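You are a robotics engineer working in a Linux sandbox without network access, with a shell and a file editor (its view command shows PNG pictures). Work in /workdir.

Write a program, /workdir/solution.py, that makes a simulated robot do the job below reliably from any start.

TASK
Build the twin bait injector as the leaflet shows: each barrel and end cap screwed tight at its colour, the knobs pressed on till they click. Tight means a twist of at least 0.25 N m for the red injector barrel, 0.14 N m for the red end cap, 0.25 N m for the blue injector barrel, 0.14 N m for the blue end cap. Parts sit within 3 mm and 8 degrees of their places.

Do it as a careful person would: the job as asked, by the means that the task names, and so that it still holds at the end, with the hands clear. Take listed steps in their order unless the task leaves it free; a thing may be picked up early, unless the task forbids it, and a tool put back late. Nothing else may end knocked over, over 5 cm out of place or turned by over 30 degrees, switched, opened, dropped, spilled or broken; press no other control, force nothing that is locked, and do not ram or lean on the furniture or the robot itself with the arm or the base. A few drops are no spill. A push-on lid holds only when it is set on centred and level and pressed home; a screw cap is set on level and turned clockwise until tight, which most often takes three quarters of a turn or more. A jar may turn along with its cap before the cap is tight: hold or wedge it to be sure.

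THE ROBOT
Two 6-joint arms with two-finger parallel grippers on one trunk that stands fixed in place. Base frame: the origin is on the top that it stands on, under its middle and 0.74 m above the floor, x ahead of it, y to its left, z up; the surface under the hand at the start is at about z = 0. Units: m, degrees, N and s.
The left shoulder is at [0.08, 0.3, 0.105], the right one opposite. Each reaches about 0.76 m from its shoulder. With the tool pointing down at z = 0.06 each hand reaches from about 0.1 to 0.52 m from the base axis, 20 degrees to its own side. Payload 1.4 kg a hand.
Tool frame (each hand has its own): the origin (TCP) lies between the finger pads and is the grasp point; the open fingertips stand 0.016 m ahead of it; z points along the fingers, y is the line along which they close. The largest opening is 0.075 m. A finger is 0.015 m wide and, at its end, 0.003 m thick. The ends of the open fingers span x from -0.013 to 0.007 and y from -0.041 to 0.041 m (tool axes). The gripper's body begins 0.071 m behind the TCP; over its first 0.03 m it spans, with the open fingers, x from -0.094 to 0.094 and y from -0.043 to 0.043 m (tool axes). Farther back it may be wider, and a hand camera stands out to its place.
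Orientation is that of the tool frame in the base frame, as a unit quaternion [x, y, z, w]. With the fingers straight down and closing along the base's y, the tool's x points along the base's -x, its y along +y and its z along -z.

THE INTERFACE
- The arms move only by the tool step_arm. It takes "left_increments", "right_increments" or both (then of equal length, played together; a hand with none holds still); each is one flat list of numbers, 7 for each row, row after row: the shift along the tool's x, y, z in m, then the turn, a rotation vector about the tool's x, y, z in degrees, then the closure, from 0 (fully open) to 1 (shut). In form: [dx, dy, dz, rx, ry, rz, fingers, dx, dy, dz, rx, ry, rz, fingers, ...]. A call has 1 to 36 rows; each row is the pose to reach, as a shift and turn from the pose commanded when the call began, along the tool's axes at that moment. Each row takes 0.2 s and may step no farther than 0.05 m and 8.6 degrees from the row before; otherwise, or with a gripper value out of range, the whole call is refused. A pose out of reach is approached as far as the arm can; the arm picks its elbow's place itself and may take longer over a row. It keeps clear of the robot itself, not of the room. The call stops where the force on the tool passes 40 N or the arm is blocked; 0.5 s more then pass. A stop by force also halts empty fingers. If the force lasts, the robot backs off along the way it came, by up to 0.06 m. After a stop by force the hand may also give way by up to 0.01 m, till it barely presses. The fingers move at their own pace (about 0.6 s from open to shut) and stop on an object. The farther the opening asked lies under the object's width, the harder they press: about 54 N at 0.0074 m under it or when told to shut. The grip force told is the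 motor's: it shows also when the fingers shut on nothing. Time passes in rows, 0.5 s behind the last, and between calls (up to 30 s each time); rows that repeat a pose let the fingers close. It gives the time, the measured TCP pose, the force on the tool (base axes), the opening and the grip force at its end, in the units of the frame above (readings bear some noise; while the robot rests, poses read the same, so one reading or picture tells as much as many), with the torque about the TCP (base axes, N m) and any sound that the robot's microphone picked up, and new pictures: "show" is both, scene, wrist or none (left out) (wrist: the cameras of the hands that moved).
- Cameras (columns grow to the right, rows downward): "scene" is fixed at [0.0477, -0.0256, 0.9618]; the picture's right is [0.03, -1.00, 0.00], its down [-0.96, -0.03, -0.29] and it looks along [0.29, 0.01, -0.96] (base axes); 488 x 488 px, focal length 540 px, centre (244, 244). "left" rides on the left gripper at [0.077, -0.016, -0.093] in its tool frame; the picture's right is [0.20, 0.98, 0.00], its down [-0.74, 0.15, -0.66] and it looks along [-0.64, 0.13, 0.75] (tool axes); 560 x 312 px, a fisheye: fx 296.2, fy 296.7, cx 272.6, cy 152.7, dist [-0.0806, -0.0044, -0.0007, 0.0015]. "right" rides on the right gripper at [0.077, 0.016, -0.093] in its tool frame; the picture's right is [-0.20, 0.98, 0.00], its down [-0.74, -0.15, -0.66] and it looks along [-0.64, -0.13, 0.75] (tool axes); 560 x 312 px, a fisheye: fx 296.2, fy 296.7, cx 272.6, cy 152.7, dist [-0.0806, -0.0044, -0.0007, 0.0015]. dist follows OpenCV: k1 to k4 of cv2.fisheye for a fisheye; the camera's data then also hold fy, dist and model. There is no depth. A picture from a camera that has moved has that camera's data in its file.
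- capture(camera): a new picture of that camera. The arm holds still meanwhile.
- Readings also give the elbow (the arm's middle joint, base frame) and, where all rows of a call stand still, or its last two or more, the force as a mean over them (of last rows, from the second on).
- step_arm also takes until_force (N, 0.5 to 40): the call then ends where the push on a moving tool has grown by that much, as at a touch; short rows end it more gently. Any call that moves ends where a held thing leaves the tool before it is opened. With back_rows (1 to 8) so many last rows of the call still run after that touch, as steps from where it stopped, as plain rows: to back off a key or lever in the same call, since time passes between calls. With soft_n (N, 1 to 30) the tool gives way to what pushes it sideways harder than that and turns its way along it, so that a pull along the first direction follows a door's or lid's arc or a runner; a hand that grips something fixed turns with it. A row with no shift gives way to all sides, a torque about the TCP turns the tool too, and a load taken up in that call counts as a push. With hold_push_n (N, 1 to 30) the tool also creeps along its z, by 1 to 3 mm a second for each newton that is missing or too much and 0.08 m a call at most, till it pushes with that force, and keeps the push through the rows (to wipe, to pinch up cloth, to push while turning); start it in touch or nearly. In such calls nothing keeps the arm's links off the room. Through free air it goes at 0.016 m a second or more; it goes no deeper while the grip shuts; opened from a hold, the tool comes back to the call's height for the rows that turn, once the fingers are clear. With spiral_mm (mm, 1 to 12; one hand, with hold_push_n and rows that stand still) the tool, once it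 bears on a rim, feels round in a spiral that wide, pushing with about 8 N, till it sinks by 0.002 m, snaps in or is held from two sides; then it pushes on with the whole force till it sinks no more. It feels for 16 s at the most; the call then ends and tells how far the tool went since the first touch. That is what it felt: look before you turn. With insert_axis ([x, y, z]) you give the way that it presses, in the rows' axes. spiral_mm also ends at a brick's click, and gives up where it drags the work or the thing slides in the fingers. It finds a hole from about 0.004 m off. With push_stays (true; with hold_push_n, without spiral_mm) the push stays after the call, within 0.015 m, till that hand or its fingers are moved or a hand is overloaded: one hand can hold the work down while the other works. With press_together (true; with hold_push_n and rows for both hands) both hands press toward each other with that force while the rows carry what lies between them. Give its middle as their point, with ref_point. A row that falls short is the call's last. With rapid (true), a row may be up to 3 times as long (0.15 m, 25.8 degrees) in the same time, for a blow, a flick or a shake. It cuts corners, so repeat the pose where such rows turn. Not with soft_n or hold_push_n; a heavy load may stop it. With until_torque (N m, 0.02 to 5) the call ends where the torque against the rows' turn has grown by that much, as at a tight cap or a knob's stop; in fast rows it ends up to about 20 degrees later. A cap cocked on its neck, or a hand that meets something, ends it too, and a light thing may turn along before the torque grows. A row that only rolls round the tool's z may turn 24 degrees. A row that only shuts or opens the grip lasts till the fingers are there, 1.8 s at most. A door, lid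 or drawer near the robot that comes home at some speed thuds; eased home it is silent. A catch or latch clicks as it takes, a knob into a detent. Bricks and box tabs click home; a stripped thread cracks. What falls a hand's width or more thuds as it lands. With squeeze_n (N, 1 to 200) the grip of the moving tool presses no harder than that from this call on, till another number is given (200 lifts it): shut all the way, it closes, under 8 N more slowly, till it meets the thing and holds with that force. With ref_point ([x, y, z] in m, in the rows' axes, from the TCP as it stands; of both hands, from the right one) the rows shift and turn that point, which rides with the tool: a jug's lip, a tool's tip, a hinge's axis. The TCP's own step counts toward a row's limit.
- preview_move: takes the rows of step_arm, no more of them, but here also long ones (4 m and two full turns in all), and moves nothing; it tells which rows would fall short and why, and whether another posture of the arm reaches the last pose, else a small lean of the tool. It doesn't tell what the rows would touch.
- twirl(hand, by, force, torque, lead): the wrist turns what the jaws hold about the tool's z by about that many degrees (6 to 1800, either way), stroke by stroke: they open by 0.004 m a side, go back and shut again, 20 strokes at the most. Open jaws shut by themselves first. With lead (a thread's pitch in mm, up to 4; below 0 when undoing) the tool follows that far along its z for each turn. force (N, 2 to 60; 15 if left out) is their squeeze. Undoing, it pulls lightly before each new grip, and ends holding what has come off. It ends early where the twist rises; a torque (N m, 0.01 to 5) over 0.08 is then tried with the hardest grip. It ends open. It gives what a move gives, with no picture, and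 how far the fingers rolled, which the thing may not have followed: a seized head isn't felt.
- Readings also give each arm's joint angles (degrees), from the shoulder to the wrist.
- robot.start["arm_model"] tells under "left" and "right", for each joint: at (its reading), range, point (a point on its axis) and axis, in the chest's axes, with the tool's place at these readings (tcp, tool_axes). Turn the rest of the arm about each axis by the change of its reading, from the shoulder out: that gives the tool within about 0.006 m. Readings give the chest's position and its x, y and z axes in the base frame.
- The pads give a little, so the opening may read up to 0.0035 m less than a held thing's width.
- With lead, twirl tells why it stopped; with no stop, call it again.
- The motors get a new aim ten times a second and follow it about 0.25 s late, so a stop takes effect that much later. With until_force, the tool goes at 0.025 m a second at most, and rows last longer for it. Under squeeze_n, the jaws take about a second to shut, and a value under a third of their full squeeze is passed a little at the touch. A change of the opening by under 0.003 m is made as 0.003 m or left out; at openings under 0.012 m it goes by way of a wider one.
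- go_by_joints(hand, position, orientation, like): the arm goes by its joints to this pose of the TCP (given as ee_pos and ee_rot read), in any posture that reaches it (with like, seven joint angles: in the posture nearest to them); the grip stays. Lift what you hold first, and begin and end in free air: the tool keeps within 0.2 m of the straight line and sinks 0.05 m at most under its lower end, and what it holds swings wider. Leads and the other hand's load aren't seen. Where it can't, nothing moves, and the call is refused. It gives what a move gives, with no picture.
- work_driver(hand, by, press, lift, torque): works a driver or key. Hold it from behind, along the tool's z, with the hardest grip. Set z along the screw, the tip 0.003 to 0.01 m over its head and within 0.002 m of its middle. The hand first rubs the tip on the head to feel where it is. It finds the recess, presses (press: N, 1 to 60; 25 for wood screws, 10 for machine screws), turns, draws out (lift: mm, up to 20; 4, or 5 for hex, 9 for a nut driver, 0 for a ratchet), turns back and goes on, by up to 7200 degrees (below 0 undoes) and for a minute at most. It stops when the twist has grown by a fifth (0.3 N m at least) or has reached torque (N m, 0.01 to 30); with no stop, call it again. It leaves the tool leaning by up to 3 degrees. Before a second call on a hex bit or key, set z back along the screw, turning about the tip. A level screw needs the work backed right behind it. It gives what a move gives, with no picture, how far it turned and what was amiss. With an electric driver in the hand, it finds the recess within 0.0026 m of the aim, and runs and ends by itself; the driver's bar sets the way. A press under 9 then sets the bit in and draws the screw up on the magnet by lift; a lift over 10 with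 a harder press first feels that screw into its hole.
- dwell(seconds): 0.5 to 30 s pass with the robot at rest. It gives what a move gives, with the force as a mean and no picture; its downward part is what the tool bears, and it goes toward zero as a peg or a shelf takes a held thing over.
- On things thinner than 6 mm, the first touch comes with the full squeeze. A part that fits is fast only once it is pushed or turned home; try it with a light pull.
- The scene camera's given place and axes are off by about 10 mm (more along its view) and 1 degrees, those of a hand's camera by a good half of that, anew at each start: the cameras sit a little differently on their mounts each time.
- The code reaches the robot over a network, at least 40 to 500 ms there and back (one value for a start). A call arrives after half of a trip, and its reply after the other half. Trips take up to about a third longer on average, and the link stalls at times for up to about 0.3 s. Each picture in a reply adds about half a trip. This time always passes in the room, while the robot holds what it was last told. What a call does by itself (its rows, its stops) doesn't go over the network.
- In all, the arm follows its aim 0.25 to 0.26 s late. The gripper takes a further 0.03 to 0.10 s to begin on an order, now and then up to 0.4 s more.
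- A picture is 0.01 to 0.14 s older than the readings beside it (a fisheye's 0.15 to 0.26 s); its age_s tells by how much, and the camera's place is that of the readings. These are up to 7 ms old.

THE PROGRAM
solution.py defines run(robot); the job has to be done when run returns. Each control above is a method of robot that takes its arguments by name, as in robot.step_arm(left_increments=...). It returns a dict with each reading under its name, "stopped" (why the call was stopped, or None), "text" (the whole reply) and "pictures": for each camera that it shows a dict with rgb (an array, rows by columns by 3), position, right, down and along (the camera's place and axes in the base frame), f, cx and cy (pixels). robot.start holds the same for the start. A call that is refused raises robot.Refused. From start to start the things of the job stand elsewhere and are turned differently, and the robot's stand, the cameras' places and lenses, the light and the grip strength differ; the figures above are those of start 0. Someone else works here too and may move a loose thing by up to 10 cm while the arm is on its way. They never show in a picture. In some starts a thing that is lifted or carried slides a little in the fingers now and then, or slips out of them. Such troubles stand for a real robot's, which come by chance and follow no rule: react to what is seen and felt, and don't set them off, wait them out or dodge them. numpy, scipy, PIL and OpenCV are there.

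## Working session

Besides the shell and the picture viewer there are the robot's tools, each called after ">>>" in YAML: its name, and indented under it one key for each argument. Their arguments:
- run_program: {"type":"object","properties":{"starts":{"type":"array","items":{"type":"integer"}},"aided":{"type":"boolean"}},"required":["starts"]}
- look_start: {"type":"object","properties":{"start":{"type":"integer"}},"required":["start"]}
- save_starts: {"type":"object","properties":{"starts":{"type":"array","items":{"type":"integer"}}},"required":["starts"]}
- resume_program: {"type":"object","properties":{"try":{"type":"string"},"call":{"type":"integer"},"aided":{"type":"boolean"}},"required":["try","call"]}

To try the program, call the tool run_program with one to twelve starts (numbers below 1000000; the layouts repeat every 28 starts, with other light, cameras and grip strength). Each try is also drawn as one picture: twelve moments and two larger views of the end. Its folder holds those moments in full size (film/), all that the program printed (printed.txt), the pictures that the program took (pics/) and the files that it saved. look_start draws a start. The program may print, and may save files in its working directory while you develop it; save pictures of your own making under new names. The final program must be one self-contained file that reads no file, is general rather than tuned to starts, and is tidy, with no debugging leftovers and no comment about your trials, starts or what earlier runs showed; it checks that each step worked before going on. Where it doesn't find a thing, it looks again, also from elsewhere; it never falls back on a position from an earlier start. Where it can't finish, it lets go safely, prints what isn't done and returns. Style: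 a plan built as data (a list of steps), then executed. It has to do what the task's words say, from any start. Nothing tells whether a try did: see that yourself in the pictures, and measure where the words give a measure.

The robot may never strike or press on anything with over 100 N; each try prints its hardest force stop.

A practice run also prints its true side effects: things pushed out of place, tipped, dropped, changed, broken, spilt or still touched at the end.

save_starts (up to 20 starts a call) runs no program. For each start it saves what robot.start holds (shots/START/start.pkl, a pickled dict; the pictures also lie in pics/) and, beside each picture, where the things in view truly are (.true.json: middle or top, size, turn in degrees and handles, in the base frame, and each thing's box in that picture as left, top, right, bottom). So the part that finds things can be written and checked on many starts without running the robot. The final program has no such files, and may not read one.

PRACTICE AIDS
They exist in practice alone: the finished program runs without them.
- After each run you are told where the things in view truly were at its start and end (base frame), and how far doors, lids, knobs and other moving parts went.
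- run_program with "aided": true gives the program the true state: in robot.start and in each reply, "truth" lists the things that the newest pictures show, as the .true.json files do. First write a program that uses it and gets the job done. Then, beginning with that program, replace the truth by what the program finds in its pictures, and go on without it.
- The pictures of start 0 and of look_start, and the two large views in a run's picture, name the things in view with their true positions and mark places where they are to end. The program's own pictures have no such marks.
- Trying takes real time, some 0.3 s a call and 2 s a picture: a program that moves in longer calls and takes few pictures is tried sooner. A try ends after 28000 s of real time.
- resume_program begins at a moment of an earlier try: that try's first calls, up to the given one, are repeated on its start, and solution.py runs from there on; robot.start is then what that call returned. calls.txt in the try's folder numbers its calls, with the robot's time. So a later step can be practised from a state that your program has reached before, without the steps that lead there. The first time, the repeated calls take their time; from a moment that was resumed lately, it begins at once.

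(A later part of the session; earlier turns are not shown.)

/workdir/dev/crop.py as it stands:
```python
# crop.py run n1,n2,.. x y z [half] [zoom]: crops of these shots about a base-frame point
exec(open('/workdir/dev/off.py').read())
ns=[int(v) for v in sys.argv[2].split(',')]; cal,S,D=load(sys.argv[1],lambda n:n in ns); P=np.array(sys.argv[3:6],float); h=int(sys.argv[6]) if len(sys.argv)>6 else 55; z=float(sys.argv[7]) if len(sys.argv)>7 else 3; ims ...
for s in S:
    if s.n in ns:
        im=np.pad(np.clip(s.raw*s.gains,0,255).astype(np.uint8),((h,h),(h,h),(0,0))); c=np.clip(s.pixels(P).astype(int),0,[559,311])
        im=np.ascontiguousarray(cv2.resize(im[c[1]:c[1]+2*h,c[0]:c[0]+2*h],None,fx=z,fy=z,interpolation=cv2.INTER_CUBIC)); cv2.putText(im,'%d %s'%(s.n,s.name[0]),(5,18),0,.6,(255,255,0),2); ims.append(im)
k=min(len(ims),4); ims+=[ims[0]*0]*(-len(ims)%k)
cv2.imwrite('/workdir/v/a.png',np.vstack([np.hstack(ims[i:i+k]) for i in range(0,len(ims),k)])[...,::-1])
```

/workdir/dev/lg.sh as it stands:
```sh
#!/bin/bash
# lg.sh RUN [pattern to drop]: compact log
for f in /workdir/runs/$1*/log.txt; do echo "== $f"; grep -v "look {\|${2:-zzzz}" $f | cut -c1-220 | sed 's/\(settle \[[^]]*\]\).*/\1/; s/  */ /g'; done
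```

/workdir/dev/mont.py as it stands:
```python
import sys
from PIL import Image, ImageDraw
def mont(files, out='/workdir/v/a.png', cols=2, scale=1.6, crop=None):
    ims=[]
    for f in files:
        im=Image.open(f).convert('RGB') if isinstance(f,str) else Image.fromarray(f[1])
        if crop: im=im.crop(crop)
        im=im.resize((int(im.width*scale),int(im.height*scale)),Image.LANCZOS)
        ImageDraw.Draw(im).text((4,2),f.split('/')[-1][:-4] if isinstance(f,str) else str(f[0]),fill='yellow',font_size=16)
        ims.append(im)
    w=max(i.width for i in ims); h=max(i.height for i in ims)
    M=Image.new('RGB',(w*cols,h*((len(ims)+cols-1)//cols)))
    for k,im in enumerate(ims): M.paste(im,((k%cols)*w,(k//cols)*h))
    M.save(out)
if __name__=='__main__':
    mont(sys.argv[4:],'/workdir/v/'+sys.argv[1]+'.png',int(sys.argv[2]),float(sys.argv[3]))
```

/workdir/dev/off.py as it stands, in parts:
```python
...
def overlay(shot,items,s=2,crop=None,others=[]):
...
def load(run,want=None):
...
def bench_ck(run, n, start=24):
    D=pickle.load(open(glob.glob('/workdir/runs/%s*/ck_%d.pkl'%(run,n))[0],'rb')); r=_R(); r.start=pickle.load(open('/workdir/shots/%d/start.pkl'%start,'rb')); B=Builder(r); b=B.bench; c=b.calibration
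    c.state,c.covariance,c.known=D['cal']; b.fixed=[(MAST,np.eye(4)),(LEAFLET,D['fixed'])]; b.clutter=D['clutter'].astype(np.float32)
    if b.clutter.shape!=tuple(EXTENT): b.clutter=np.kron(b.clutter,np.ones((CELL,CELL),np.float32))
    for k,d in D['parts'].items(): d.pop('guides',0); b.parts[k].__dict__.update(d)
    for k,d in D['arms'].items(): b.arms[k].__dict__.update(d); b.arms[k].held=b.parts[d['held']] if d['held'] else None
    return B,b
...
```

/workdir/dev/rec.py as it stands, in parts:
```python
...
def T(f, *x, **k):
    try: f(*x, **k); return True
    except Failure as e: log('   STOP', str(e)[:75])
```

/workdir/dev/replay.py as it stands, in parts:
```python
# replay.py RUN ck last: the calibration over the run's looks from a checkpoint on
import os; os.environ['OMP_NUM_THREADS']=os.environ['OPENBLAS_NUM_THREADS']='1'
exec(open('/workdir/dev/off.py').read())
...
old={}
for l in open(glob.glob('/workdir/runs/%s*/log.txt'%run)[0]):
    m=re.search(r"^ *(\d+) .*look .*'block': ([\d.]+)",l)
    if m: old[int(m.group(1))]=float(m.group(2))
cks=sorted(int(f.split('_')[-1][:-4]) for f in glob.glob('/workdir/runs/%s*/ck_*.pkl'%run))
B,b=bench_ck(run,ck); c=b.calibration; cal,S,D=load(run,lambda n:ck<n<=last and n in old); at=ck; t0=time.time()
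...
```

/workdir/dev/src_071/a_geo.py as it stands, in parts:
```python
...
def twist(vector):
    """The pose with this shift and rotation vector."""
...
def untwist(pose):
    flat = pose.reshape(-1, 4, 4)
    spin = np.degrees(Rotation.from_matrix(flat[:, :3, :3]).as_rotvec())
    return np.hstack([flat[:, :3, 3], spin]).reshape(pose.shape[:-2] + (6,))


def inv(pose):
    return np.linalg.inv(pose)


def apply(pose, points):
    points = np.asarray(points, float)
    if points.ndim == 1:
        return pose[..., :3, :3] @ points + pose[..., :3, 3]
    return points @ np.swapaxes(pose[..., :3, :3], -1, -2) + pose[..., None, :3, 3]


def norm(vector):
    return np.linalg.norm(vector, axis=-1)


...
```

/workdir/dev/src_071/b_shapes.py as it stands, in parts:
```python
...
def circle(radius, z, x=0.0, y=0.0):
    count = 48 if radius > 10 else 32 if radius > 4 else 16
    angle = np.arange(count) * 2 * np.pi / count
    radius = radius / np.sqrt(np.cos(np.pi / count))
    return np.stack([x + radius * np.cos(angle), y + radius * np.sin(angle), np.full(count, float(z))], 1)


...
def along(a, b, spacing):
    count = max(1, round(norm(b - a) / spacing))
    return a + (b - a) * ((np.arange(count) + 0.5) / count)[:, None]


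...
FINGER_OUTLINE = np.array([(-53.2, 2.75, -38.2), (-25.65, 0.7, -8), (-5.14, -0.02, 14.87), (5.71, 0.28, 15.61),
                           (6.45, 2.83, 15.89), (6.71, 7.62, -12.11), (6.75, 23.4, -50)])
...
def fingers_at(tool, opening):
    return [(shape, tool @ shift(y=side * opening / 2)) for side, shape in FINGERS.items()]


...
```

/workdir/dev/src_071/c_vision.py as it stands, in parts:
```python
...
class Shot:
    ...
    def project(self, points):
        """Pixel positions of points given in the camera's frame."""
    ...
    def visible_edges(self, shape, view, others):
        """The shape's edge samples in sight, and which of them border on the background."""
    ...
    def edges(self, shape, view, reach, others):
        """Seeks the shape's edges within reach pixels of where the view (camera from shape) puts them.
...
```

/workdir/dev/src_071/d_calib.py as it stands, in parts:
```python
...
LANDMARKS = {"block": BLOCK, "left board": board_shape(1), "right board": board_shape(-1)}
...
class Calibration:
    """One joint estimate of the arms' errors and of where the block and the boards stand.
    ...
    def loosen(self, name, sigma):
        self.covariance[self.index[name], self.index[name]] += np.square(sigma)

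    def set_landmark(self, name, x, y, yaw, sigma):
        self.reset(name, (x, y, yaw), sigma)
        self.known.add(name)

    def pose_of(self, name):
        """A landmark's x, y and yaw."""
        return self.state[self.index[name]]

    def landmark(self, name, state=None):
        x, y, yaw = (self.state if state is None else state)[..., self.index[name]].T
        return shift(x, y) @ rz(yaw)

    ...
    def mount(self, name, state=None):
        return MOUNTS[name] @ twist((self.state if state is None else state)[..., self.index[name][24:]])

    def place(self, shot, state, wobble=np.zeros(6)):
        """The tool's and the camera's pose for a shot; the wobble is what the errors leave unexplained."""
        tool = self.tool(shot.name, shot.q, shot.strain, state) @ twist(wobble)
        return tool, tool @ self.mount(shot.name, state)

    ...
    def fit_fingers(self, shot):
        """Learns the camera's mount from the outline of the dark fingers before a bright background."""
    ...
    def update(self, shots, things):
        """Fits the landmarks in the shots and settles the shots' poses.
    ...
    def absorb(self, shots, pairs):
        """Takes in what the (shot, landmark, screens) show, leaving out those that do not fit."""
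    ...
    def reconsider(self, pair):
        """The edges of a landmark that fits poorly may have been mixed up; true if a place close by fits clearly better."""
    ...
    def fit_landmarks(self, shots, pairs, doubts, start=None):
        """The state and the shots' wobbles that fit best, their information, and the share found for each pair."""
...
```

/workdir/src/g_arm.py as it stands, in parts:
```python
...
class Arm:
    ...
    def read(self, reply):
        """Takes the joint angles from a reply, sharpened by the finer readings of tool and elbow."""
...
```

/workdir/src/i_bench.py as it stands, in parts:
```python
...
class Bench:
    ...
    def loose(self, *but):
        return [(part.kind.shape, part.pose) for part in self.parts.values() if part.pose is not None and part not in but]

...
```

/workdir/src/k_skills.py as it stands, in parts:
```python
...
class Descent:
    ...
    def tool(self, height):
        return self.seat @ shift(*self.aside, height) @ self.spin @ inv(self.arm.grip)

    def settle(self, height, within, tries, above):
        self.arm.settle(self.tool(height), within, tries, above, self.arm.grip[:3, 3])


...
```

```bash
cd /workdir; cat > /tmp/q.py <<'E'
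exec(open('/workdir/dev/off.py').read())
cal,S,D=load('071_start138',lambda n:n in (111,113,121,123,579,581,636,691,746,802))
for s in S: print(s.n,s.name,untwist(s.tool)[:3],[(t['name'][:9],np.round(np.array(t['centre'])*1000,1).tolist(),t.get('tilt')) for t in s.truth if (('red inj' in t['name'] and s.n>500) or 'insert' in t['name'] and s.n<500) and 'centre' in t])
E
python3 /tmp/q.py; python3 dev/crop.py 071_start138 111,113,115,117,121,123,125,127 355 438 15 50 3; dev/lg.sh 071_start138 "guides\|CHECKP\|stroke\|settle" | awk '$1>=334 && $1<=345 || $1>=640 && $1<=815' | grep "inspect\|plan\|gripped" | cut -c1-130; grep "look" runs/071_start138/log.txt | awk '$1>=100 && $1<=130 || $1>=575 && $1<=640' | cut -c1-100
```

```text
111 left [354.42 443.17  42.93] [('nozzle in', [374.0, 428.0, 10.0], 0)]
113 left [390.57 491.86  43.19] [('nozzle in', [374.0, 428.0, 10.0], 0)]
121 left [406.18 429.82  48.43] [('nozzle in', [374.0, 428.0, 10.0], 0)]
123 left [351.2  440.02  43.81] [('nozzle in', [374.0, 428.0, 10.0], 0)]
579 left [313.69 -17.24  65.91] [('red injec', [340.0, 54.0, 43.0], 0)]
581 left [331.41  63.42 114.88] [('red injec', [340.0, 54.0, 43.0], 0)]
636 left [332.13  65.41 109.45] [('red injec', [340.0, 55.0, 43.0], 0)]
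691 left [333.59  67.07 114.03] [('red injec', [342.0, 54.0, 43.0], 0)]
746 left [315.58 135.71  59.76] [('red injec', [342.0, 54.0, 43.0], 0)]
802 left [335.14  63.02 113.21] [('red injec', [343.0, 54.0, 43.0], 0)]
 338 714 81 inspect insert at red 2 0.58 0.27 [353.51 441.45 2.1 ] 2.79 169.05
 338 714 81 plan insert at red left 2.29 True [207.98 59.83 40.8 ] [ 1.81 0. 25.94 -0. -175. -0. ]
 345 732 82 gripped 17.0 14.5 17.8 [-0.79 0. -0.77 0. -0.11 0. ]
 642 1380 135 gripped 37.1 24.9 32.7 [-0.09 0. -0.87 0. 0.36 0. ]
 642 1380 135 TROUBLE fit red barrel Failure('the red barrel was not gripped') 
 689 1474 139 inspect red barrel 2 0.59 0.39 [334.73 62.16 0.98] 0.61 105.32
 689 1474 140 plan red barrel left 4.33 True [207.97 59.87 40.6 ] [ -4. 0. 60. 0. 180. 0.]
 697 1495 140 gripped 38.1 26.7 32.7 [ 0.18 0. -0.38 0. -0.16 0. ]
 697 1495 140 TROUBLE fit red barrel Failure('the red barrel was not gripped') 
 744 1590 144 inspect red barrel 2 0.56 0.36 [333.02 59.28 1.15] 3.94 69.82
 746 1594 145 inspect red barrel 3 0.68 0.38 [334.73 63.54 0.82] 0.63 124.43
 746 1594 146 plan red barrel left 3.95 True [207.94 59.93 40.6 ] [ -4. 0. 60. 0. 180. 0.]
 753 1615 146 gripped 37.1 26.9 32.7 [ 0.6 0. -0.6 0. 0.2 0. ]
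 753 1615 146 TROUBLE fit red barrel Failure('the red barrel was not gripped') 
 800 1711 152 inspect red barrel 2 0.63 0.43 [336.63 60.97 0.6 ] 0.4 84.04
 800 1711 153 plan red barrel left 3.2 True [207.94 59.92 40.6 ] [ -4. 0. 60. 0. 180. 0.]
 808 1734 153 gripped 32.3 25.7 32.7 [-0.11 0. -0.27 0. -0.02 0. ]
 111   241   32   look {'left board': 0.22} [207.79  25.67 -90.4 ]
 113   245   32   look {} [207.79  25.67 -90.4 ]
 115   251   33   look {'left board': 0.36} [207.79  25.67 -90.4 ]
 117   256   34   look {'left board': 0.51} [207.79  25.67 -90.4 ]
 119   261   36   look {} [207.79  25.67 -90.4 ]
 121   266   38   look {} [207.79  25.67 -90.4 ]
 123   271   39   look {'left board': 0.24} [207.79  25.67 -90.4 ]
 125   278   40   look {'left board': 1.0} [207.82  25.8  -90.39]
 127   283   41   look {'left board': 0.11} [207.82  25.8  -90.39]
 129   290   42   look {'left board': 0.13} [207.82  25.8  -90.39]
 577  1238  128   look {'right board': 0.71} [208.02  25.76 -90.23]
 579  1242  129   look {'right board': 0.73} [207.98  25.75 -90.22]
 581  1246  130   look {'block': 0.85, 'right board': 0.94} [207.93  25.63 -90.23]
 632  1352  133   look {'block': 0.33} [207.85  25.67 -90.24]
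 634  1358  134   look {'block': 0.74, 'right board': 0.95} [207.82  25.65 -90.25]
 636  1364  135   look {'block': 0.79, 'right board': 0.71} [207.8   25.57 -90.27]
```

View /workdir/v/a.png

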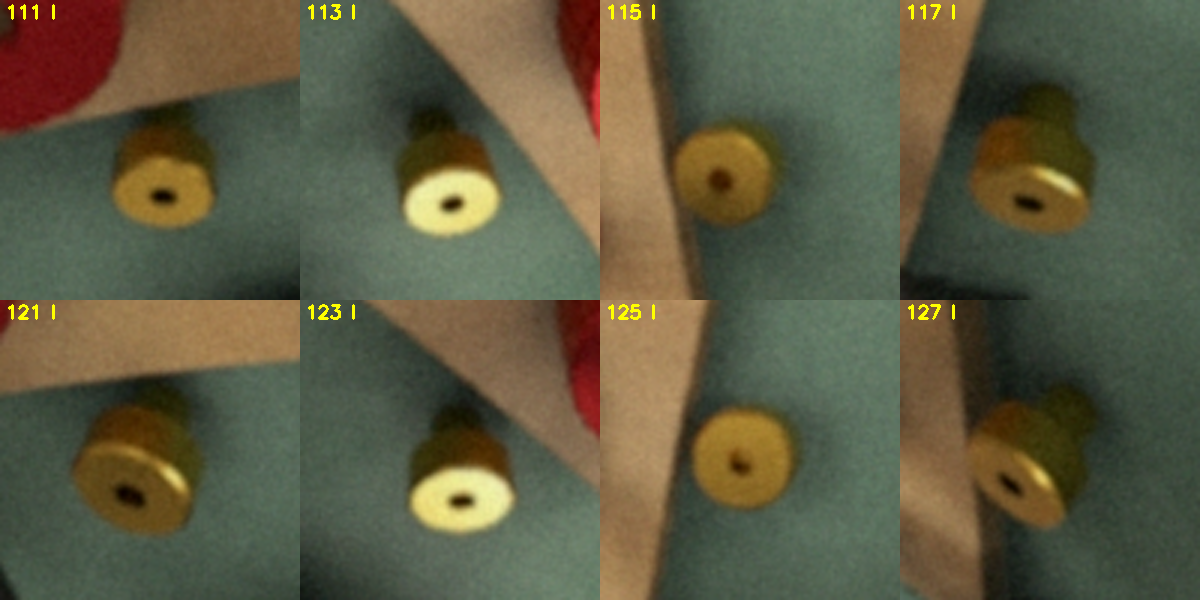

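```bash
cd /workdir; cat > /tmp/q.py <<'E'
import os; os.environ['OMP_NUM_THREADS']='1'
exec(open('/workdir/dev/off.py').read())
log=lambda *a:None
for run in ('071_start138','071_start106','071_start125','071_start105','071_start120'):
    B,b=bench_ck(run,50); c=b.calibration
    cal,S,D=load(run,lambda n:n<=50); S=[s for s in S][-20:]
    c.update(S,b.loose())
    print(run,' '.join('%d%s:%s'%(s.n,s.name[0],','.join('%s%.2f'%(k[0],v) for k,v in s.shares.items())) for s in S).replace('0.','.'))
    print('  L',(c.state[:30]-c.ARM_MEAN)/c.ARM_SIGMA)
    if run.endswith('138'):
        ims=[overlay(s,[(LANDMARKS[k],c.landmark(k)) for k in ('left board','block')],1) for s in S if s.name=='left'][:9]
        cv2.imwrite('/workdir/v/a.png',np.vstack([np.hstack(ims[i:i+3]) for i in (0,3,6)])[...,::-1])
E
python3 /tmp/q.py
```

```text
071_start138 10l:l.94 12l:l.98 14l:l.96 16l:b.86,l.93 18l:b.82,l.93 20l:b.89,l.97 22l:l.99 24l:l.99 26l:l.86 28l:l.98 31r:r1.00 33r:r1.00 35r:r1.00 37r:b1.00,r1.00 39r:b.95,r1.00 41r:b.97,r1.00 43r:r1.00 45r: 47r: 49r:r1.00
  L [ 1.52 -0.22  0.02  1.65 -0.44  0.47 -0.   -0.25 -0.08  0.52  2.36 -0.   -1.14 -0.62  1.66 -0.05  0.2   0.84  1.49  0.92  0.56  0.15 -0.45  0.12  0.7   0.82 -2.37  0.04 -1.13  0.28]
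071_start106 10l:l1.00 12l:l1.00 14l:b1.00,l1.00 16l:b.90,l.99 18l:b.76,l1.00 20l:b.62,l1.00 22l:l.98 24l:l1.00 26l:l1.00 28l:b.80,l1.00 31r:r.99 33r:r1.00 35r:r.99 37r:b.81,r1.00 39r:b.82,r.99 41r:r1.00 43r:r1.00 45r: 47r: 49r:r1.00
  L [ 0.62 -0.09  0.04 -0.09  0.28  1.24 -0.    1.02  0.04 -0.59  0.02 -0.   -1.47  0.33 -0.2   0.16  0.32 -0.14  0.01  1.24  0.5  -0.63 -0.58  0.02 -0.31  1.56  0.94 -0.27 -1.13  0.18]
071_start125 10l: 12l:l.99 14l:l1.00 16l:l1.00 18l:b.78,l.99 20l:l.93 22l:l.98 24l: 26l: 28l:l1.00 31r:r.97 33r:b.96,r1.00 35r:b.97,r.98 37r:b.99,r1.00 39r:b.91,l.69,r1.00 41r:b.96,r.98 43r:b.97,r1.00 45r:r1.00 47r:r.99 49r:b.93,r1.00
  L [-0.84 -0.01 -0.32  0.55  0.32  0.39 -0.    0.04 -0.05 -0.83  1.42 -0.    0.65  0.06  0.1  -0.38  0.1  -0.92 -0.23 -0.22 -0.24 -0.58 -0.3  -0.06  0.69  0.85 -1.37  0.52  0.95 -0.95]
071_start105 10l:l1.00 12l:l1.00 14l:l1.00 16l:l.99 18l:b.95,l.98 20l:b.84,l1.00 22l:l.98 24l:l1.00 26l: 28l:l1.00 31r:r1.00 33r:b.77,r1.00 35r:b.94,r1.00 37r:b1.00,r.94 39r:b.96,r1.00 41r:b.79,r.97 43r:b1.00,r1.00 45r:r1.00 47r:r1.00 49r:b.87,r.99
  L [ 0.26  0.42 -0.22 -0.14 -0.83 -0.77  0.    0.09 -0.26 -0.02  0.16  0.   -0.19  0.1  -0.3   0.6   0.23  0.22 -0.14  0.66  0.57  0.43 -1.    0.02  1.1  -0.35  1.39 -1.6  -0.78 -0.5 ]
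071_start120 10l:l1.00 12l:b.99,l1.00 14l:b.98,l1.00 16l:b.98,l.93 18l:b.98,l1.00 20l:b.85,l1.00 22l:l1.00 24l:l1.00 26l:l.93 28l:b.86,l1.00 31r:r1.00 33r:r1.00 35r:r1.00 37r:r1.00 39r:b.94,r1.00 41r:r1.00 43r:r1.00 45r: 47r: 49r:r1.00
  L [-0.13 -0.12 -0.22  0.91  0.22 -1.32 -0.   -0.42 -0.05  0.48  0.14 -0.   -1.54  0.16 -0.01  0.21 -0.28  0.23  0.05  0.06  0.35 -0.27  0.78 -0.04 -1.02  0.68 -0.96  0.9  -0.99 -0.03]
```

View /workdir/v/a.png

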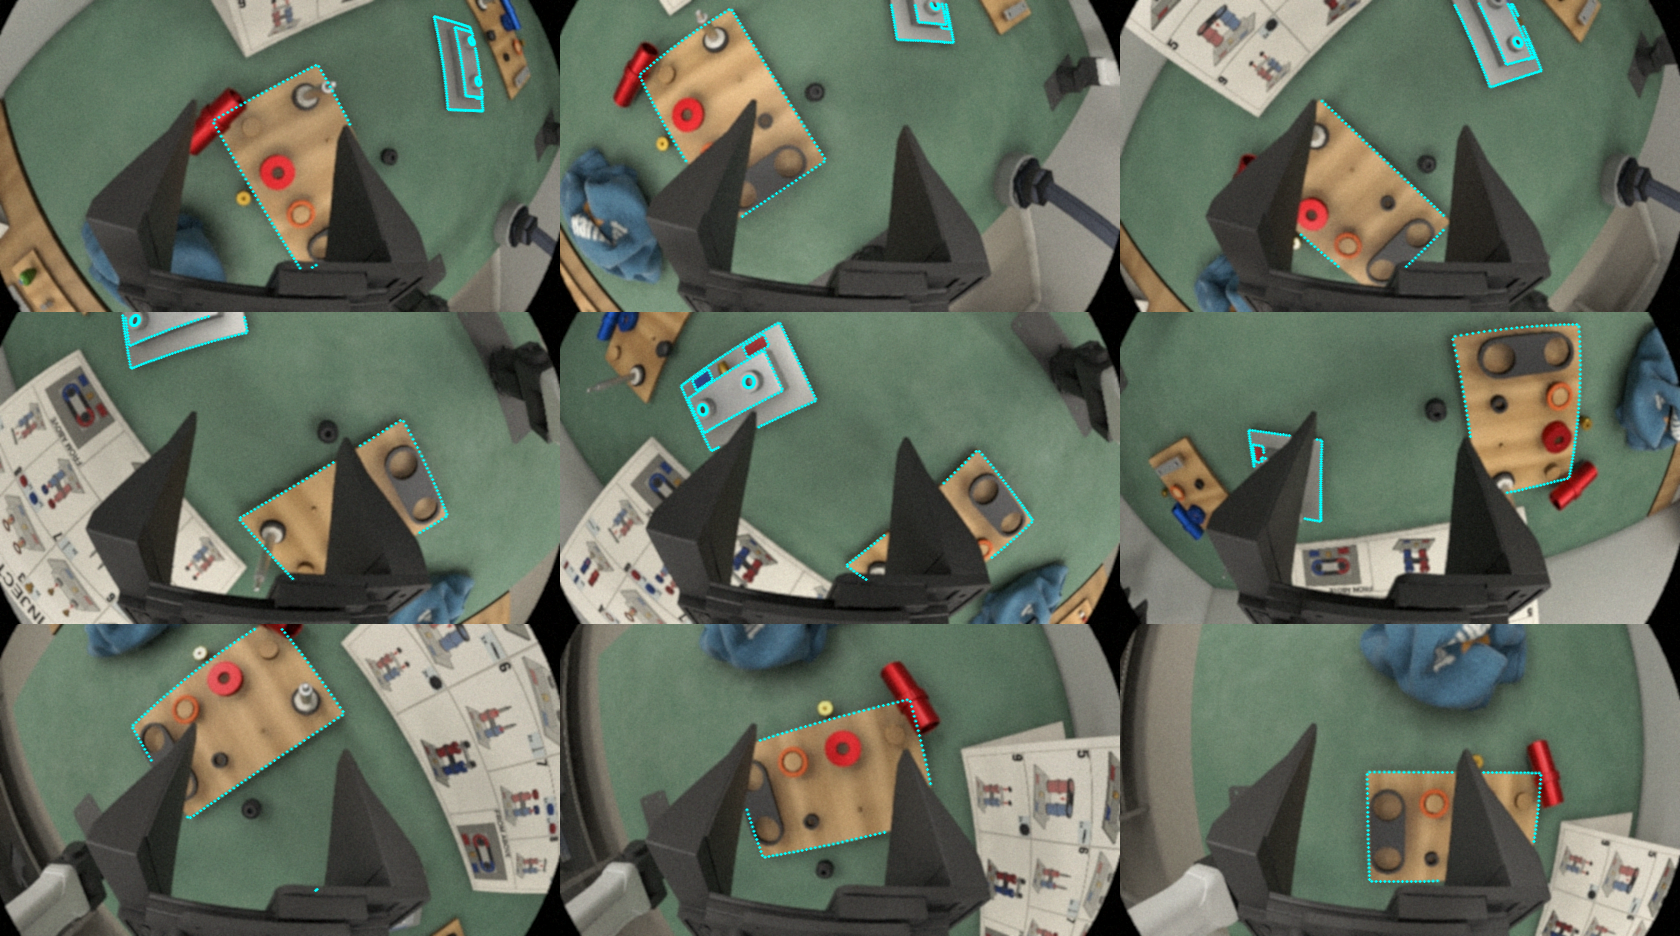

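```bash
cd /workdir; cat > dev/replay2.py <<'E'
# replay2.py RUN ck last mode: the calibration over all looks; prints the poor ones
import os; os.environ['OMP_NUM_THREADS']=os.environ['OPENBLAS_NUM_THREADS']='1'
exec(open('/workdir/dev/off.py').read())
import re
run,ck,last,mode=sys.argv[1],int(sys.argv[2]),int(sys.argv[3]),sys.argv[4]; out=[]
def log(*a): out.append('(%.2f>%.2f%s)'%(a[2],a[3],'!' if a[4] else ''))
looks=set()
for l in open(glob.glob('/workdir/runs/%s*/log.txt'%run)[0]):
    m=re.search(r"^ *(\d+) .*look {",l)
    if m: looks.add(int(m.group(1)))
if mode=='b':
    _u=Calibration.update
    def update(self,shots,things):
        pairs=[]
        for shot in shots:
            shot.shares={}; shot.settle(*self.place(shot,self.state))
            others=[(shape,inv(shot.camera)@pose) for shape,pose in things+fingers_at(shot.tool,shot.opening)]
            for name in sorted(self.known):
                view=inv(shot.camera)@self.landmark(name)
                if norm(view[:3,3])<450 and len(shot.visible_edges(LANDMARKS[name],view,others)[0])>35: pairs.append((shot,name,others))
        self.absorb(shots,pairs)
        if pairs:
            pair=pairs[0]
            if shot.shares[pair[1]]<(0.75 if pair[1]=='block' else 0.6) and self.reconsider(pair): self.absorb(shots,pairs)
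    Calibration.update=update
cks=sorted(int(f.split('_')[-1][:-4]) for f in glob.glob('/workdir/runs/%s*/ck_*.pkl'%run))
B,b=bench_ck(run,ck); c=b.calibration; cal,S,D=load(run,lambda n:ck<n<=last and n in looks); at=ck; t0=time.time(); A={}
for s in S:
    k=max(k for k in cks if k<s.n)
    if k!=at: at=k; b=bench_ck(run,k)[1]
    c.loosen('block',(.2,.2,.1)); c.update([s],b.loose())
    for k,v in s.shares.items(): A.setdefault(s.name[0]+k[0],[]).append(v)
    if min(s.shares.values(),default=1)<.65: out.append('%d%s:%s'%(s.n,s.name[0],','.join('%s%.2f'%(k[0],v) for k,v in s.shares.items())))
print(run,mode,' '.join(out).replace('0.','.')); print('   ',{k:(len(v),round(float(np.mean(v)),2)) for k,v in A.items()},round(time.time()-t0))
E
for r in "071_start138 70 900" "071_start105 63 500"; do (python3 dev/replay2.py $r a > /tmp/o1.txt & python3 dev/replay2.py $r b > /tmp/o2.txt; wait); cat /tmp/o1.txt /tmp/o2.txt; done 2>&1 | cut -c1-900
```

```text
071_start138 a 111l:l.27 115l:l.30 117l:l.55 123l:l.26 127l:l.40 129l:l.18 336l:l.29 340l:l.10 347l:l.10 (.72>.74) (.70>.70) (.58>.68) 381l:b.58 (.66>.78) (.57>.73!) (.75>.80) (.64>.80!) (.75>.77) (.74>.75) 506l:r.50 (.54>.90!) 577l:r.45 579l:r.45 (.58>.93!) (.71>.73) 742l:b.71,r.59 744l:l.25 798l:l.58 (.75>.78) (.75>.79) (.74>.76)
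    {'ll': (24, 0.62), 'lb': (35, 0.81), 'rb': (19, 0.91), 'rr': (16, 0.97), 'lr': (21, 0.73)} 11
071_start138 b (.27>.94!) (.59>.98!) (.75>.79) (.71>.73) (.72>.70) (.57>.68) 381l:b.57 (.62>.76!) (.68>.74) 437l:b.86,r.63 (.68>.80) 476l:b.68,l.15 (.72>.79) 480l:b.72,l.07 (.72>.78) 488l:b.72,l.05 (.72>.85!) (.70>.86!) (.49>.62) 577l:r.49 (.52>.67) 579l:r.52 (.59>.88!) (.72>.72) 742l:b.72,r.64 (.36>.76!) (.53>.65) 748l:b.53,r.47 798l:l.60 (.25>.33) 800l:b.25,r.31 802l:l.63,r.15 (.49>.68) 810l:l.49,r.21 (.36>.66) 813l:b.36 (.34>.66) 820l:b.34 (.37>.73!)
    {'ll': (23, 0.73), 'lb': (35, 0.76), 'rb': (19, 0.92), 'rr': (16, 0.99), 'lr': (21, 0.66)} 14
Traceback (most recent call last):
  File "/workdir/dev/replay2.py", line 27, in <module>
    B,b=bench_ck(run,ck); c=b.calibration; cal,S,D=load(run,lambda n:ck<n<=last and n in looks); at=ck; t0=time.time(); A={}
        ~~~~~~~~^^^^^^^^
  File "<string>", line 44, in bench_ck
IndexError: list index out of range
Traceback (most recent call last):
  File "/workdir/dev/replay2.py", line 27, in <module>
    B,b=bench_ck(run,ck); c=b.calibration; cal,S,D=load(run,lambda n:ck<n<=last and n in looks); at=ck; t0=time.time(); A={}
        ~~~~~~~~^^^^^^^^
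  File "<string>", line 44, in bench_ck
IndexError: list index out of range
```

```bash
cd /workdir; cat > /tmp/q.py <<'E'
import os; os.environ['OMP_NUM_THREADS']='2'
exec(open('/workdir/dev/off.py').read())
import re
log=lambda *a:None
run='071_start138'
looks=[int(m.group(1)) for l in open('/workdir/runs/%s/log.txt'%run) for m in [re.search(r"^ *(\d+) .*look {'",l)] if m]
B,b=bench_ck(run,70); c=b.calibration
cal,S,D=load(run,lambda n:n<=50 or (n in looks and 62<n<900))
park=[s for s in S if s.n<9]; sur=[s for s in S if 9<s.n<=50]; rest=[s for s in S if s.n>62]
for s in park:
    k=Calibration(); print(s.n,s.name,round(k.fit_fingers(s),2),k.state[k.index[s.name][24:]],np.sqrt(np.diag(k.covariance))[k.index[s.name][24:]])
L=[s for s in rest if s.name=='left'][::2]; R=[s for s in rest if s.name=='right'][::4]
shots=sur[::2]+L+R
def pairs_for(c):
    P=[]
    for s in shots:
        s.settle(*c.place(s,c.state)); others=[(sh,inv(s.camera)@p) for sh,p in fingers_at(s.tool,s.opening)]
        for name in sorted(c.known):
            v=inv(s.camera)@c.landmark(name)
            if not(name=='block' and s.n<=50) and norm(v[:3,3])<450 and len(s.visible_edges(LANDMARKS[name],v,others)[0])>35: P.append((s,name,others))
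    return P
start=c.state.copy(); print('before',start[:30])
for free in (0,1):
    k=Calibration(); k.known=c.known
    for n in LANDMARKS: k.set_landmark(n,*c.pose_of(n),(10,10,3))
    for s in park:
        if not(free and s.name=='left'): k.fit_fingers(s)
    st=start.copy()
    for it in range(3):
        c.state=st; P=pairs_for(c); u,info,sh=k.fit_landmarks(shots,P,k.covariance,st); st=u[:69]
    print('free' if free else 'fingers',st[:30],np.sqrt(np.diag(np.linalg.inv(info)))[24:30]); A={}
    for (s,n,_),v in zip(P,sh): A.setdefault(s.name[0]+n[0],[]).append(v)
    print({a:(len(v),round(float(np.mean(v)),2),round(float(np.min(v)),2)) for a,v in A.items()})
    W=u[69:].reshape(-1,6); print('wobble',np.sqrt(np.mean(W[[s.name=='left' for s in shots]]**2,0)),np.sqrt(np.mean(W[[s.name=='right' for s in shots]]**2,0)))
s=park[0]; k=Calibration(); k.fit_fingers(s); s.settle(*k.place(s,k.state))
im=cv2.resize(s.raw,None,fx=2.5,fy=2.5,interpolation=cv2.INTER_CUBIC)
for side in (1,-1):
    line=FINGER_OUTLINE*[1,side,1]+[0,side*s.opening/2,0]
    for a,b_ in zip(line,line[1:]):
        for u,v in s.project(apply(inv(k.mount('left')),along(a,b_,2.5))): cv2.circle(im,(int((u+.5)*2.5),int((v+.5)*2.5)),1,(255,0,0),-1)
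cv2.imwrite('/workdir/v/a.png',im[...,::-1])
E
time python3 /tmp/q.py
```

```text
4 left 0.94 [  1.61   2.86 -13.6   -0.1   -0.02   0.  ] [0.73 0.44 0.27 0.21 0.26 0.12]
8 right 1.0 [ 3.12  3.39  8.5  -0.37  0.39  0.1 ] [0.62 0.29 0.2  0.16 0.26 0.1 ]
before [  1.99   0.23   0.03   4.11  -1.11   1.15  -0.     0.     0.1    0.73   2.    -0.    -0.23  -0.09   0.05  -0.06  -0.02  -0.03   4.3    2.33   1.86   0.06  -0.93   0.01   2.72   3.21 -14.11   0.01
  -0.42   0.1 ]
fingers [  2.13  -0.39   0.32   4.22  -1.25   1.43   0.     0.08   0.14   1.63   2.89   0.    -0.13  -0.14   0.06   0.01  -0.1   -0.08   3.1    0.21  -2.9   -0.3   -1.5    0.01   2.55   3.48 -15.61  -0.08
  -0.31   0.28] [0.34 0.15 0.2  0.04 0.1  0.12]
{'ll': (19, 0.56, 0.22), 'rr': (9, 0.85, 0.64), 'lb': (18, 0.61, 0.39), 'lr': (13, 0.53, 0.19), 'rb': (6, 0.66, 0.46)}
wobble [0.39 0.51 0.27 0.08 0.06 0.07] [0.35 0.33 0.32 0.05 0.04 0.05]
free [  2.05   0.7   -0.45   4.39  -1.09   0.93  -0.     0.01   0.12   0.82   1.1   -0.    -0.19  -0.18  -0.03  -0.05  -0.08  -0.08   1.75   1.22  -3.27   0.05  -0.86   0.01   1.33   2.46 -20.08  -0.62
   0.02  -0.06] [0.91 0.42 0.36 0.04 0.26 0.29]
{'ll': (19, 0.69, 0.33), 'rr': (9, 0.85, 0.63), 'lb': (18, 0.66, 0.56), 'lr': (13, 0.51, 0.31), 'rb': (6, 0.66, 0.49)}
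wobble [0.34 0.43 0.24 0.07 0.05 0.07] [0.36 0.32 0.31 0.05 0.04 0.05]
real	0m18.504s
user	0m27.390s
sys	0m0.406s
```

View /workdir/v/a.png

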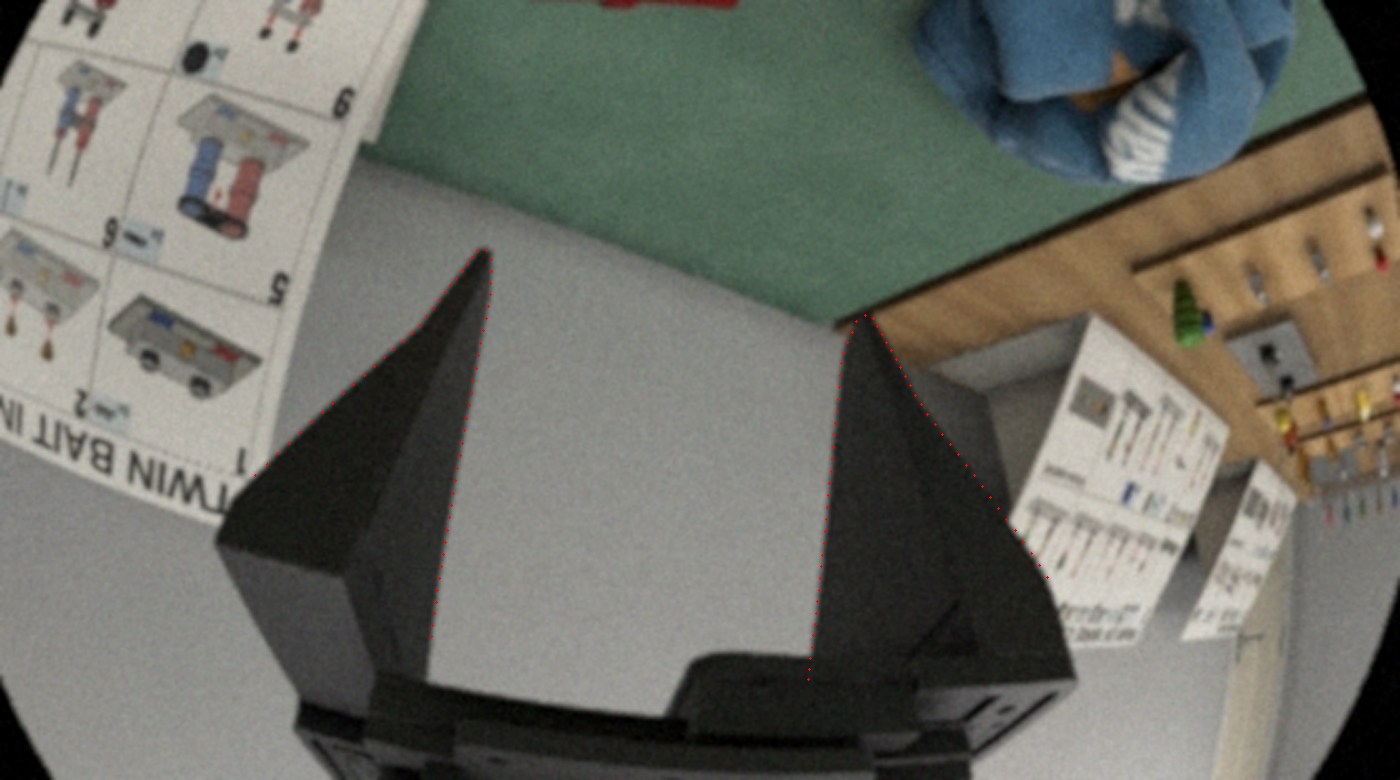

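```bash
cd /workdir; cat > /tmp/q.py <<'E'
import os; os.environ['OMP_NUM_THREADS']='2'
exec(open('/workdir/dev/off.py').read())
log=lambda *a:None
for run,nm in (('071_start138','left'),('071_start138','right'),('071_start125','left'),('071_start106','left')):
  B,b=bench_ck(run,50); c0=b.calibration
  cal,S,D=load(run,lambda n:n<=50); S=[s for s in S if s.name==nm]; f0=S[0].focal.copy(); print(run,nm,f0,S[0].middle,S[0].distortion)
  for sc in (0.97,0.985,1,1.015,1.03):
    for s in S: s.focal=f0*sc
    k=Calibration(); k.known=c0.known; sup=k.fit_fingers(S[0]); m=k.state[k.index[nm][24:]].copy()
    for n in LANDMARKS: k.set_landmark(n,*c0.pose_of(n),(12,12,5))
    k.update(S[1:],b.loose()); 
    R=[]
    for s in S[1:]:
        for n in s.shares:
            oth=[(sh,inv(s.camera)@p) for sh,p in b.loose()+fingers_at(s.tool,s.opening)]
            R+=list(s.edges(LANDMARKS[n],inv(s.camera)@k.landmark(n),1.5,oth)[1])
    print('  ',sc,round(sup,2),m[:3],k.state[k.index[nm][24:27]],'med|r| %.3f'%np.median(np.abs(R)),'mean share %.3f'%np.mean([v for s in S[1:] for v in s.shares.values()]),'sag',k.state[k.index[nm][9:11]])
E
time python3 /tmp/q.py
```

```text
071_start138 left [296.2 296.7] [272.6 152.7] [-0.08 -0.   -0.    0.  ]
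   0.97 0.94 [ 1.18  2.38 -8.67] [ 1.68  1.38 -8.56] med|r| 0.321 mean share 0.826 sag [0.9  1.15]
   0.985 0.93 [  1.49   2.69 -11.15] [  2.09   2.3  -11.27] med|r| 0.250 mean share 0.885 sag [0.81 1.48]
   1 0.94 [  1.61   2.86 -13.6 ] [  2.44   3.11 -13.97] med|r| 0.216 mean share 0.919 sag [0.71 1.8 ]
   1.015 0.92 [  1.77   3.11 -16.06] [  2.77   4.08 -16.63] med|r| 0.254 mean share 0.897 sag [0.65 2.17]
   1.03 0.91 [  1.94   3.4  -18.49] [  3.14   5.01 -19.23] med|r| 0.309 mean share 0.840 sag [0.6  2.66]
071_start138 right [296.2 296.7] [272.6 152.7] [-0.08 -0.   -0.    0.  ]
   0.97 1.0 [ 3.5   3.04 12.67] [ 4.17  2.43 12.94] med|r| 0.196 mean share 0.884 sag [0.19 0.89]
   0.985 1.0 [ 3.3   3.21 10.57] [ 3.6   2.64 10.77] med|r| 0.146 mean share 0.963 sag [0.4  0.89]
   1 1.0 [3.12 3.39 8.5 ] [3.24 3.15 8.58] med|r| 0.094 mean share 0.967 sag [0.4 1. ]
   1.015 1.0 [2.94 3.58 6.48] [2.91 3.67 6.42] med|r| 0.127 mean share 0.968 sag [0.41 1.11]
   1.03 1.0 [2.84 3.79 4.43] [2.64 4.29 4.27] med|r| 0.174 mean share 0.916 sag [0.42 1.23]
071_start125 left [296.2 296.7] [272.6 152.7] [-0.08 -0.   -0.    0.  ]
   0.97 0.99 [ 3.19  2.93 -3.61] [ 1.98  2.07 -3.38] med|r| 0.162 mean share 0.940 sag [0.55 0.88]
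   0.985 0.99 [ 3.27  3.12 -5.98] [ 2.25  2.63 -5.83] med|r| 0.113 mean share 0.976 sag [0.54 1.13]
   1 0.99 [ 3.43  3.42 -8.32] [ 2.76  3.34 -8.28] med|r| 0.092 mean share 0.988 sag [0.54 1.41]
   1.015 0.99 [  3.48   3.67 -10.63] [  3.24   4.05 -10.73] med|r| 0.111 mean share 0.958 sag [0.51 1.63]
   1.03 0.99 [  3.74   3.93 -12.94] [  3.62   4.72 -13.17] med|r| 0.144 mean share 0.907 sag [0.49 1.79]
071_start106 left [296.2 296.7] [272.6 152.7] [-0.08 -0.   -0.    0.  ]
   0.97 1.0 [-2.1   5.73 10.02] [-1.57  4.61 10.27] med|r| 0.274 mean share 0.842 sag [0.6  0.32]
   0.985 1.0 [-1.91  6.01  7.85] [-1.38  5.41  7.97] med|r| 0.192 mean share 0.915 sag [0.53 0.76]
   1 1.0 [-1.69  6.27  5.69] [-1.26  6.18  5.67] med|r| 0.148 mean share 0.924 sag [0.47 1.15]
   1.015 1.0 [-1.62  6.6   3.54] [-1.12  6.91  3.37] med|r| 0.180 mean share 0.913 sag [0.43 1.55]
   1.03 1.0 [-1.53  6.84  1.42] [-0.88  7.6   1.14] med|r| 0.219 mean share 0.852 sag [0.44 1.8 ]
real	0m19.219s
user	0m34.603s
sys	0m0.224s
```

```bash
cd /workdir; cat > /tmp/q.py <<'E'
import os; os.environ['OMP_NUM_THREADS']='2'
exec(open('/workdir/dev/off.py').read())
import re
log=lambda *a:None
run='071_start138'
B,b=bench_ck(run,70); c=b.calibration
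looks=[int(m.group(1)) for l in open('/workdir/runs/%s/log.txt'%run) for m in [re.search(r"^ *(\d+) .*look {'",l)] if m]
cal,S,D=load(run,lambda n:9<n<=50 or (n in looks and 62<n<600)); S=[s for s in S if s.name=='left']
Calibration.WOBBLE=np.array([3,3,3,.6,.6,.6])
for s in S:
    s.settle(*c.place(s,c.state)); others=[(sh,inv(s.camera)@p) for sh,p in b.loose()+fingers_at(s.tool,s.opening)]; P=[]
    for name in sorted(c.known):
        v=inv(s.camera)@c.landmark(name)
        if not(name=='block' and s.n<=50) and norm(v[:3,3])<450 and len(s.visible_edges(LANDMARKS[name],v,others)[0])>35: P.append((s,name,others))
    if not P: continue
    u,info,sh=c.fit_landmarks([s],P,np.eye(69)*1e-8); w=u[69:]; T=s.tool@twist(w)
    print(s.n,np.round(s.q).astype(int),np.round(s.strain,1),'dxyz',np.round((T@c.mount('left'))[:3,3]-s.camera[:3,3],1),np.round(s.tool[:3,:3]@w[3:],1),' '.join('%s%.2f'%(p[1][0],v) for p,v in zip(P,sh)))
E
time python3 /tmp/q.py | sed 's/  */ /g; s/\[ /[/g'
```

```text
10 [33 5 90 69 -35 110] [0.3 1. -0.7 1.8 -0.9 0.5] dxyz [0. -0.1 0. ] [0. -0. -0.1] l0.95
12 [30 -26 112 84 -35 110] [-0.1 0.1 -1.2 1.8 -0.8 0.2] dxyz [0.4 -0.6 0.1] [0.1 0.1 -0. ] l0.98
14 [15 -10 102 69 -35 111] [-0.2 0.8 -2.5 0.5 -0.7 -0.5] dxyz [-0.1 0.1 0.2] [0. 0.1 -0.1] l1.00
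16 [-8 5 89 84 -20 45] [-0.7 0.7 -2.1 1.7 0.8 -0.2] dxyz [1.2 -0.8 -0.8] [0.2 0.1 0. ] l0.92
18 [-22 6 89 84 -20 45] [-0.5 -0.5 -1.4 1.1 0.3 -0.3] dxyz [-0.4 -0.2 -0.5] [0.1 -0.1 -0. ] l0.93
20 [-30 -9 100 85 0 0] [-0.5 -1.7 0.5 0.4 0.7 -0.6] dxyz [-1.2 0.5 -0.9] [-0.1 -0.1 -0.1] l0.95
22 [-30 5 90 83 35 -110] [0.1 1.3 -2.8 0.8 1.1 -0.7] dxyz [1.8 0.1 0.4] [0. 0.2 0. ] l0.99
24 [-10 4 89 84 35 -111] [0.3 0.9 -2.3 1.7 0.8 0.6] dxyz [1.1 -0. -0.2] [0. 0.1 0.1] l1.00
26 [5 -18 107 84 35 -110] [0.7 -0.6 -0.7 0.4 -0.1 0.1] dxyz [1.5 -0.1 -0.7] [-0.1 0.1 0.1] l0.94
28 [10 -9 101 84 0 0] [0.1 0. -1.5 1.4 -0.5 0.7] dxyz [-0.3 -0.2 0.3] [0. 0.1 0. ] l0.97
66 [-50 7 104 59 -19 -12] [0.6 -2.2 1.2 0.2 -1. 0.3] dxyz [-2.4 11.1 -7.5] [-2.7 -1.1 -0.6] b0.45 r0.56
67 [-50 7 104 59 -19 -12] [0.6 -2.2 1.2 0.2 -1. 0.3] dxyz [-1.8 11.1 -6.8] [-2.7 -0.9 -0.5] b0.44 r0.52
111 [22 8 115 36 13 33] [-0.5 0. 1.1 0.1 1.1 1.4] dxyz [0.7 -5.4 -3.1] [0.3 -0. -0.4] l0.94
115 [23 42 71 80 -10 -48] [0.2 0.3 -0.5 1. -0.5 -1. ] dxyz [0.7 -3.5 -2.1] [0.7 0.2 0.2] l0.86
117 [27 4 123 25 -32 -33] [0.9 -2.2 1.7 -0.3 -1.2 -0.2] dxyz [-1.4 0.5 -4.7] [0.1 -0.3 0.1] l0.96
123 [22 22 97 69 18 106] [-1.2 1.4 -0.5 1.5 0.9 1.6] dxyz [2.3 -3.2 -3.3] [-0.1 0.1 -0.4] l0.93
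125 [25 44 68 81 -9 -29] [0.5 0.4 1. 1.2 -0.6 -1. ] dxyz [-0.1 -3.8 -2.6] [0.4 -0.1 0.2] l0.80
127 [39 26 99 69 -57 -71] [1.2 1.1 0.9 1.7 -0.9 -2.2] dxyz [1.6 -4.3 -3. ] [0.7 -0.2 -0.1] l0.64
129 [24 12 112 42 20 61] [-1.2 0.2 1. 0. 0.9 1.4] dxyz [1.3 -3.8 -3. ] [0. 0.2 -0.3] l0.95
336 [22 7 115 37 13 33] [-0.4 0. 1.3 -0.3 1.1 1.3] dxyz [1. -5.2 -3.1] [0.3 0. -0.4] l1.00
340 [29 16 102 55 6 57] [-0.4 -0.3 1. -0.3 -0.4 0.1] dxyz [1. -4. -1.7] [-0.1 0.2 -0.5] l0.95
347 [28 16 101 57 6 58] [-0.9 -2.2 -1. 1.1 0.1 0.5] dxyz [0.4 -3.1 -2.3] [-0.1 0.1 -0.3] l0.97
350 [-61 13 100 62 0 -3] [-0.1 -0.3 1.4 -0.1 0.1 -0.5] dxyz [-1.5 3. -0.7] [0.1 -0.3 -0.2] b0.78
355 [-61 11 103 58 0 -3] [0.3 -0.1 -0.7 1.1 -0.5 0.7] dxyz [-2. 3.4 -1.5] [0.3 -0.4 -0. ] b0.73
362 [-60 10 100 62 0 -3] [0.1 -2.1 -0.9 1.4 0.1 0. ] dxyz [-2.3 3. -1.6] [0.2 -0.1 -0.2] b0.69
381 [-10 22 92 80 -36 -60] [0.6 1. 0.5 1.7 -0.5 -1.7] dxyz [1.4 3.9 -0.9] [0.3 -0. 0.4] b0.60
385 [-10 22 92 80 -36 -60] [0.6 1. 0.4 1.7 -0.4 -1.7] dxyz [1.6 4.4 -1.5] [0.1 -0.1 0.4] b0.67
392 [-10 22 92 80 -36 -60] [0.7 0.9 0.2 1.7 -0.4 -1.6] dxyz [0.8 5.7 -2.6] [-0.3 -0.1 0.5] b0.65
396 [7 2 122 44 41 17] [-1.3 0. 1.4 0.2 1.3 1.7] dxyz [-0.4 -2.3 -3.3] [0.2 0.1 -0.1] l0.86
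400 [65 -12 154 15 -34 98] [0.3 -2. 0.1 1.1 -0.9 0.6] dxyz [0.6 -1.6 -0.2] [0.2 0.1 0.1] l0.96
404 [32 5 115 55 -13 5] [0.3 -0.3 1. 1.3 -0.5 -0.7] dxyz [-0.3 -1.8 -0.5] [0.2 -0.1 0.1] l0.97
411 [33 4 113 56 -14 5] [-0. -2.1 -1.1 1.4 0.1 -0. ] dxyz [-0.4 -2.5 -1. ] [0.2 0.4 0.1] l0.96
414 [-49 6 108 55 -13 -2] [0.1 -2.1 1.3 0. -0. -0.7] dxyz [-1.8 3.4 -1.4] [-0. -0.3 0.2] b0.71 r0.77
419 [-50 6 110 52 -13 -2] [0.5 -0. -0.7 1.2 -0.7 0.5] dxyz [-2.2 3.9 -1.1] [0.1 -0.2 0.2] b0.62 r0.86
435 [-49 5 105 59 -14 -2] [0.1 -2.1 -0.8 1.4 -0.1 -0.6] dxyz [-3.5 3.5 -0.7] [0.2 -0.3 0.1] b0.69 r0.70
437 [-49 5 105 59 -14 -2] [0.1 -2.1 -0.8 1.4 -0.1 -0.6] dxyz [-3.4 3.6 -1. ] [0.1 -0.4 0. ] b0.69 r0.70
442 [-66 12 100 64 0 -33] [0. -0. -0.7 1.1 0.7 -0.9] dxyz [0.9 4.3 -0.4] [0. 0.1 0. ] b0.68
455 [-65 12 99 64 0 -32] [0.3 -2.2 -0.8 1.3 -0.2 -0.8] dxyz [-6.7 6.7 -2.2] [-0.7 -2. 0.3] b0.57 r0.61
476 [-6 14 102 81 -34 -44] [0.6 0.6 0.6 1.7 -0.5 -1.4] dxyz [1.3 3.8 -2.4] [-0.1 0.1 0.6] b0.65 l0.98
480 [-6 14 102 81 -34 -44] [0.6 0.5 0.5 1.8 -0.5 -1.4] dxyz [1.8 4. -2.5] [-0.2 0.2 0.6] b0.65 l1.00
488 [-6 14 102 81 -34 -45] [0.7 0.5 0.3 1.7 -0.5 -1.4] dxyz [0.8 3.4 -1.3] [0.1 0. 0.7] b0.65 l1.00
498 [11 32 70 74 -10 -90] [0.3 0.8 -1.1 0.8 0.4 -1.4] dxyz [-1.5 0.1 -3.4] [0.4 0. 0.4] l0.88
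506 [-50 8 116 52 9 -88] [0.8 0.1 0.6 0. 1.4 -1.2] dxyz [-0.6 -1.1 3. ] [-0.8 0.3 -0.5] r0.84
512 [-28 -30 155 15 -20 -108] [2.2 -1.4 0.6 0.8 -2.1 -2.2] dxyz [3.3 5. -2.5] [-0.7 0. -0.2] b0.69
514 [-43 6 114 35 4 9] [-0.6 -0.4 1.6 -0.3 1. 0.7] dxyz [-4.3 -3.6 -0.2] [-1.2 -0.3 -0.1] b0.53 r0.67
527 [-44 -17 145 -12 3 0] [0.1 -0.6 1.9 -2. 0.2 -0.5] dxyz [-2.6 -0.3 3.1] [-1. -0.6 -0.4] r0.64
577 [-23 33 85 61 -19 -1] [-0.1 0.2 -0.6 1.1 -0.6 -0.9] dxyz [-3.8 2.3 2.4] [-0.9 0.5 -0.9] r0.57
579 [-59 28 82 52 17 13] [-0.4 0. 1.3 -0.3 1. 1.1] dxyz [-2.8 -13.3 -0.9] [1.8 -0.5 -0.2] r0.72
581 [-45 30 69 77 0 -19] [0.4 0.3 -0.5 0.9 -0.3 -0.7] dxyz [-1.2 1.6 -1.4] [0.4 -0.4 -0.1] b0.67 r0.78
real	0m5.903s
user	0m7.573s
sys	0m0.300s
```

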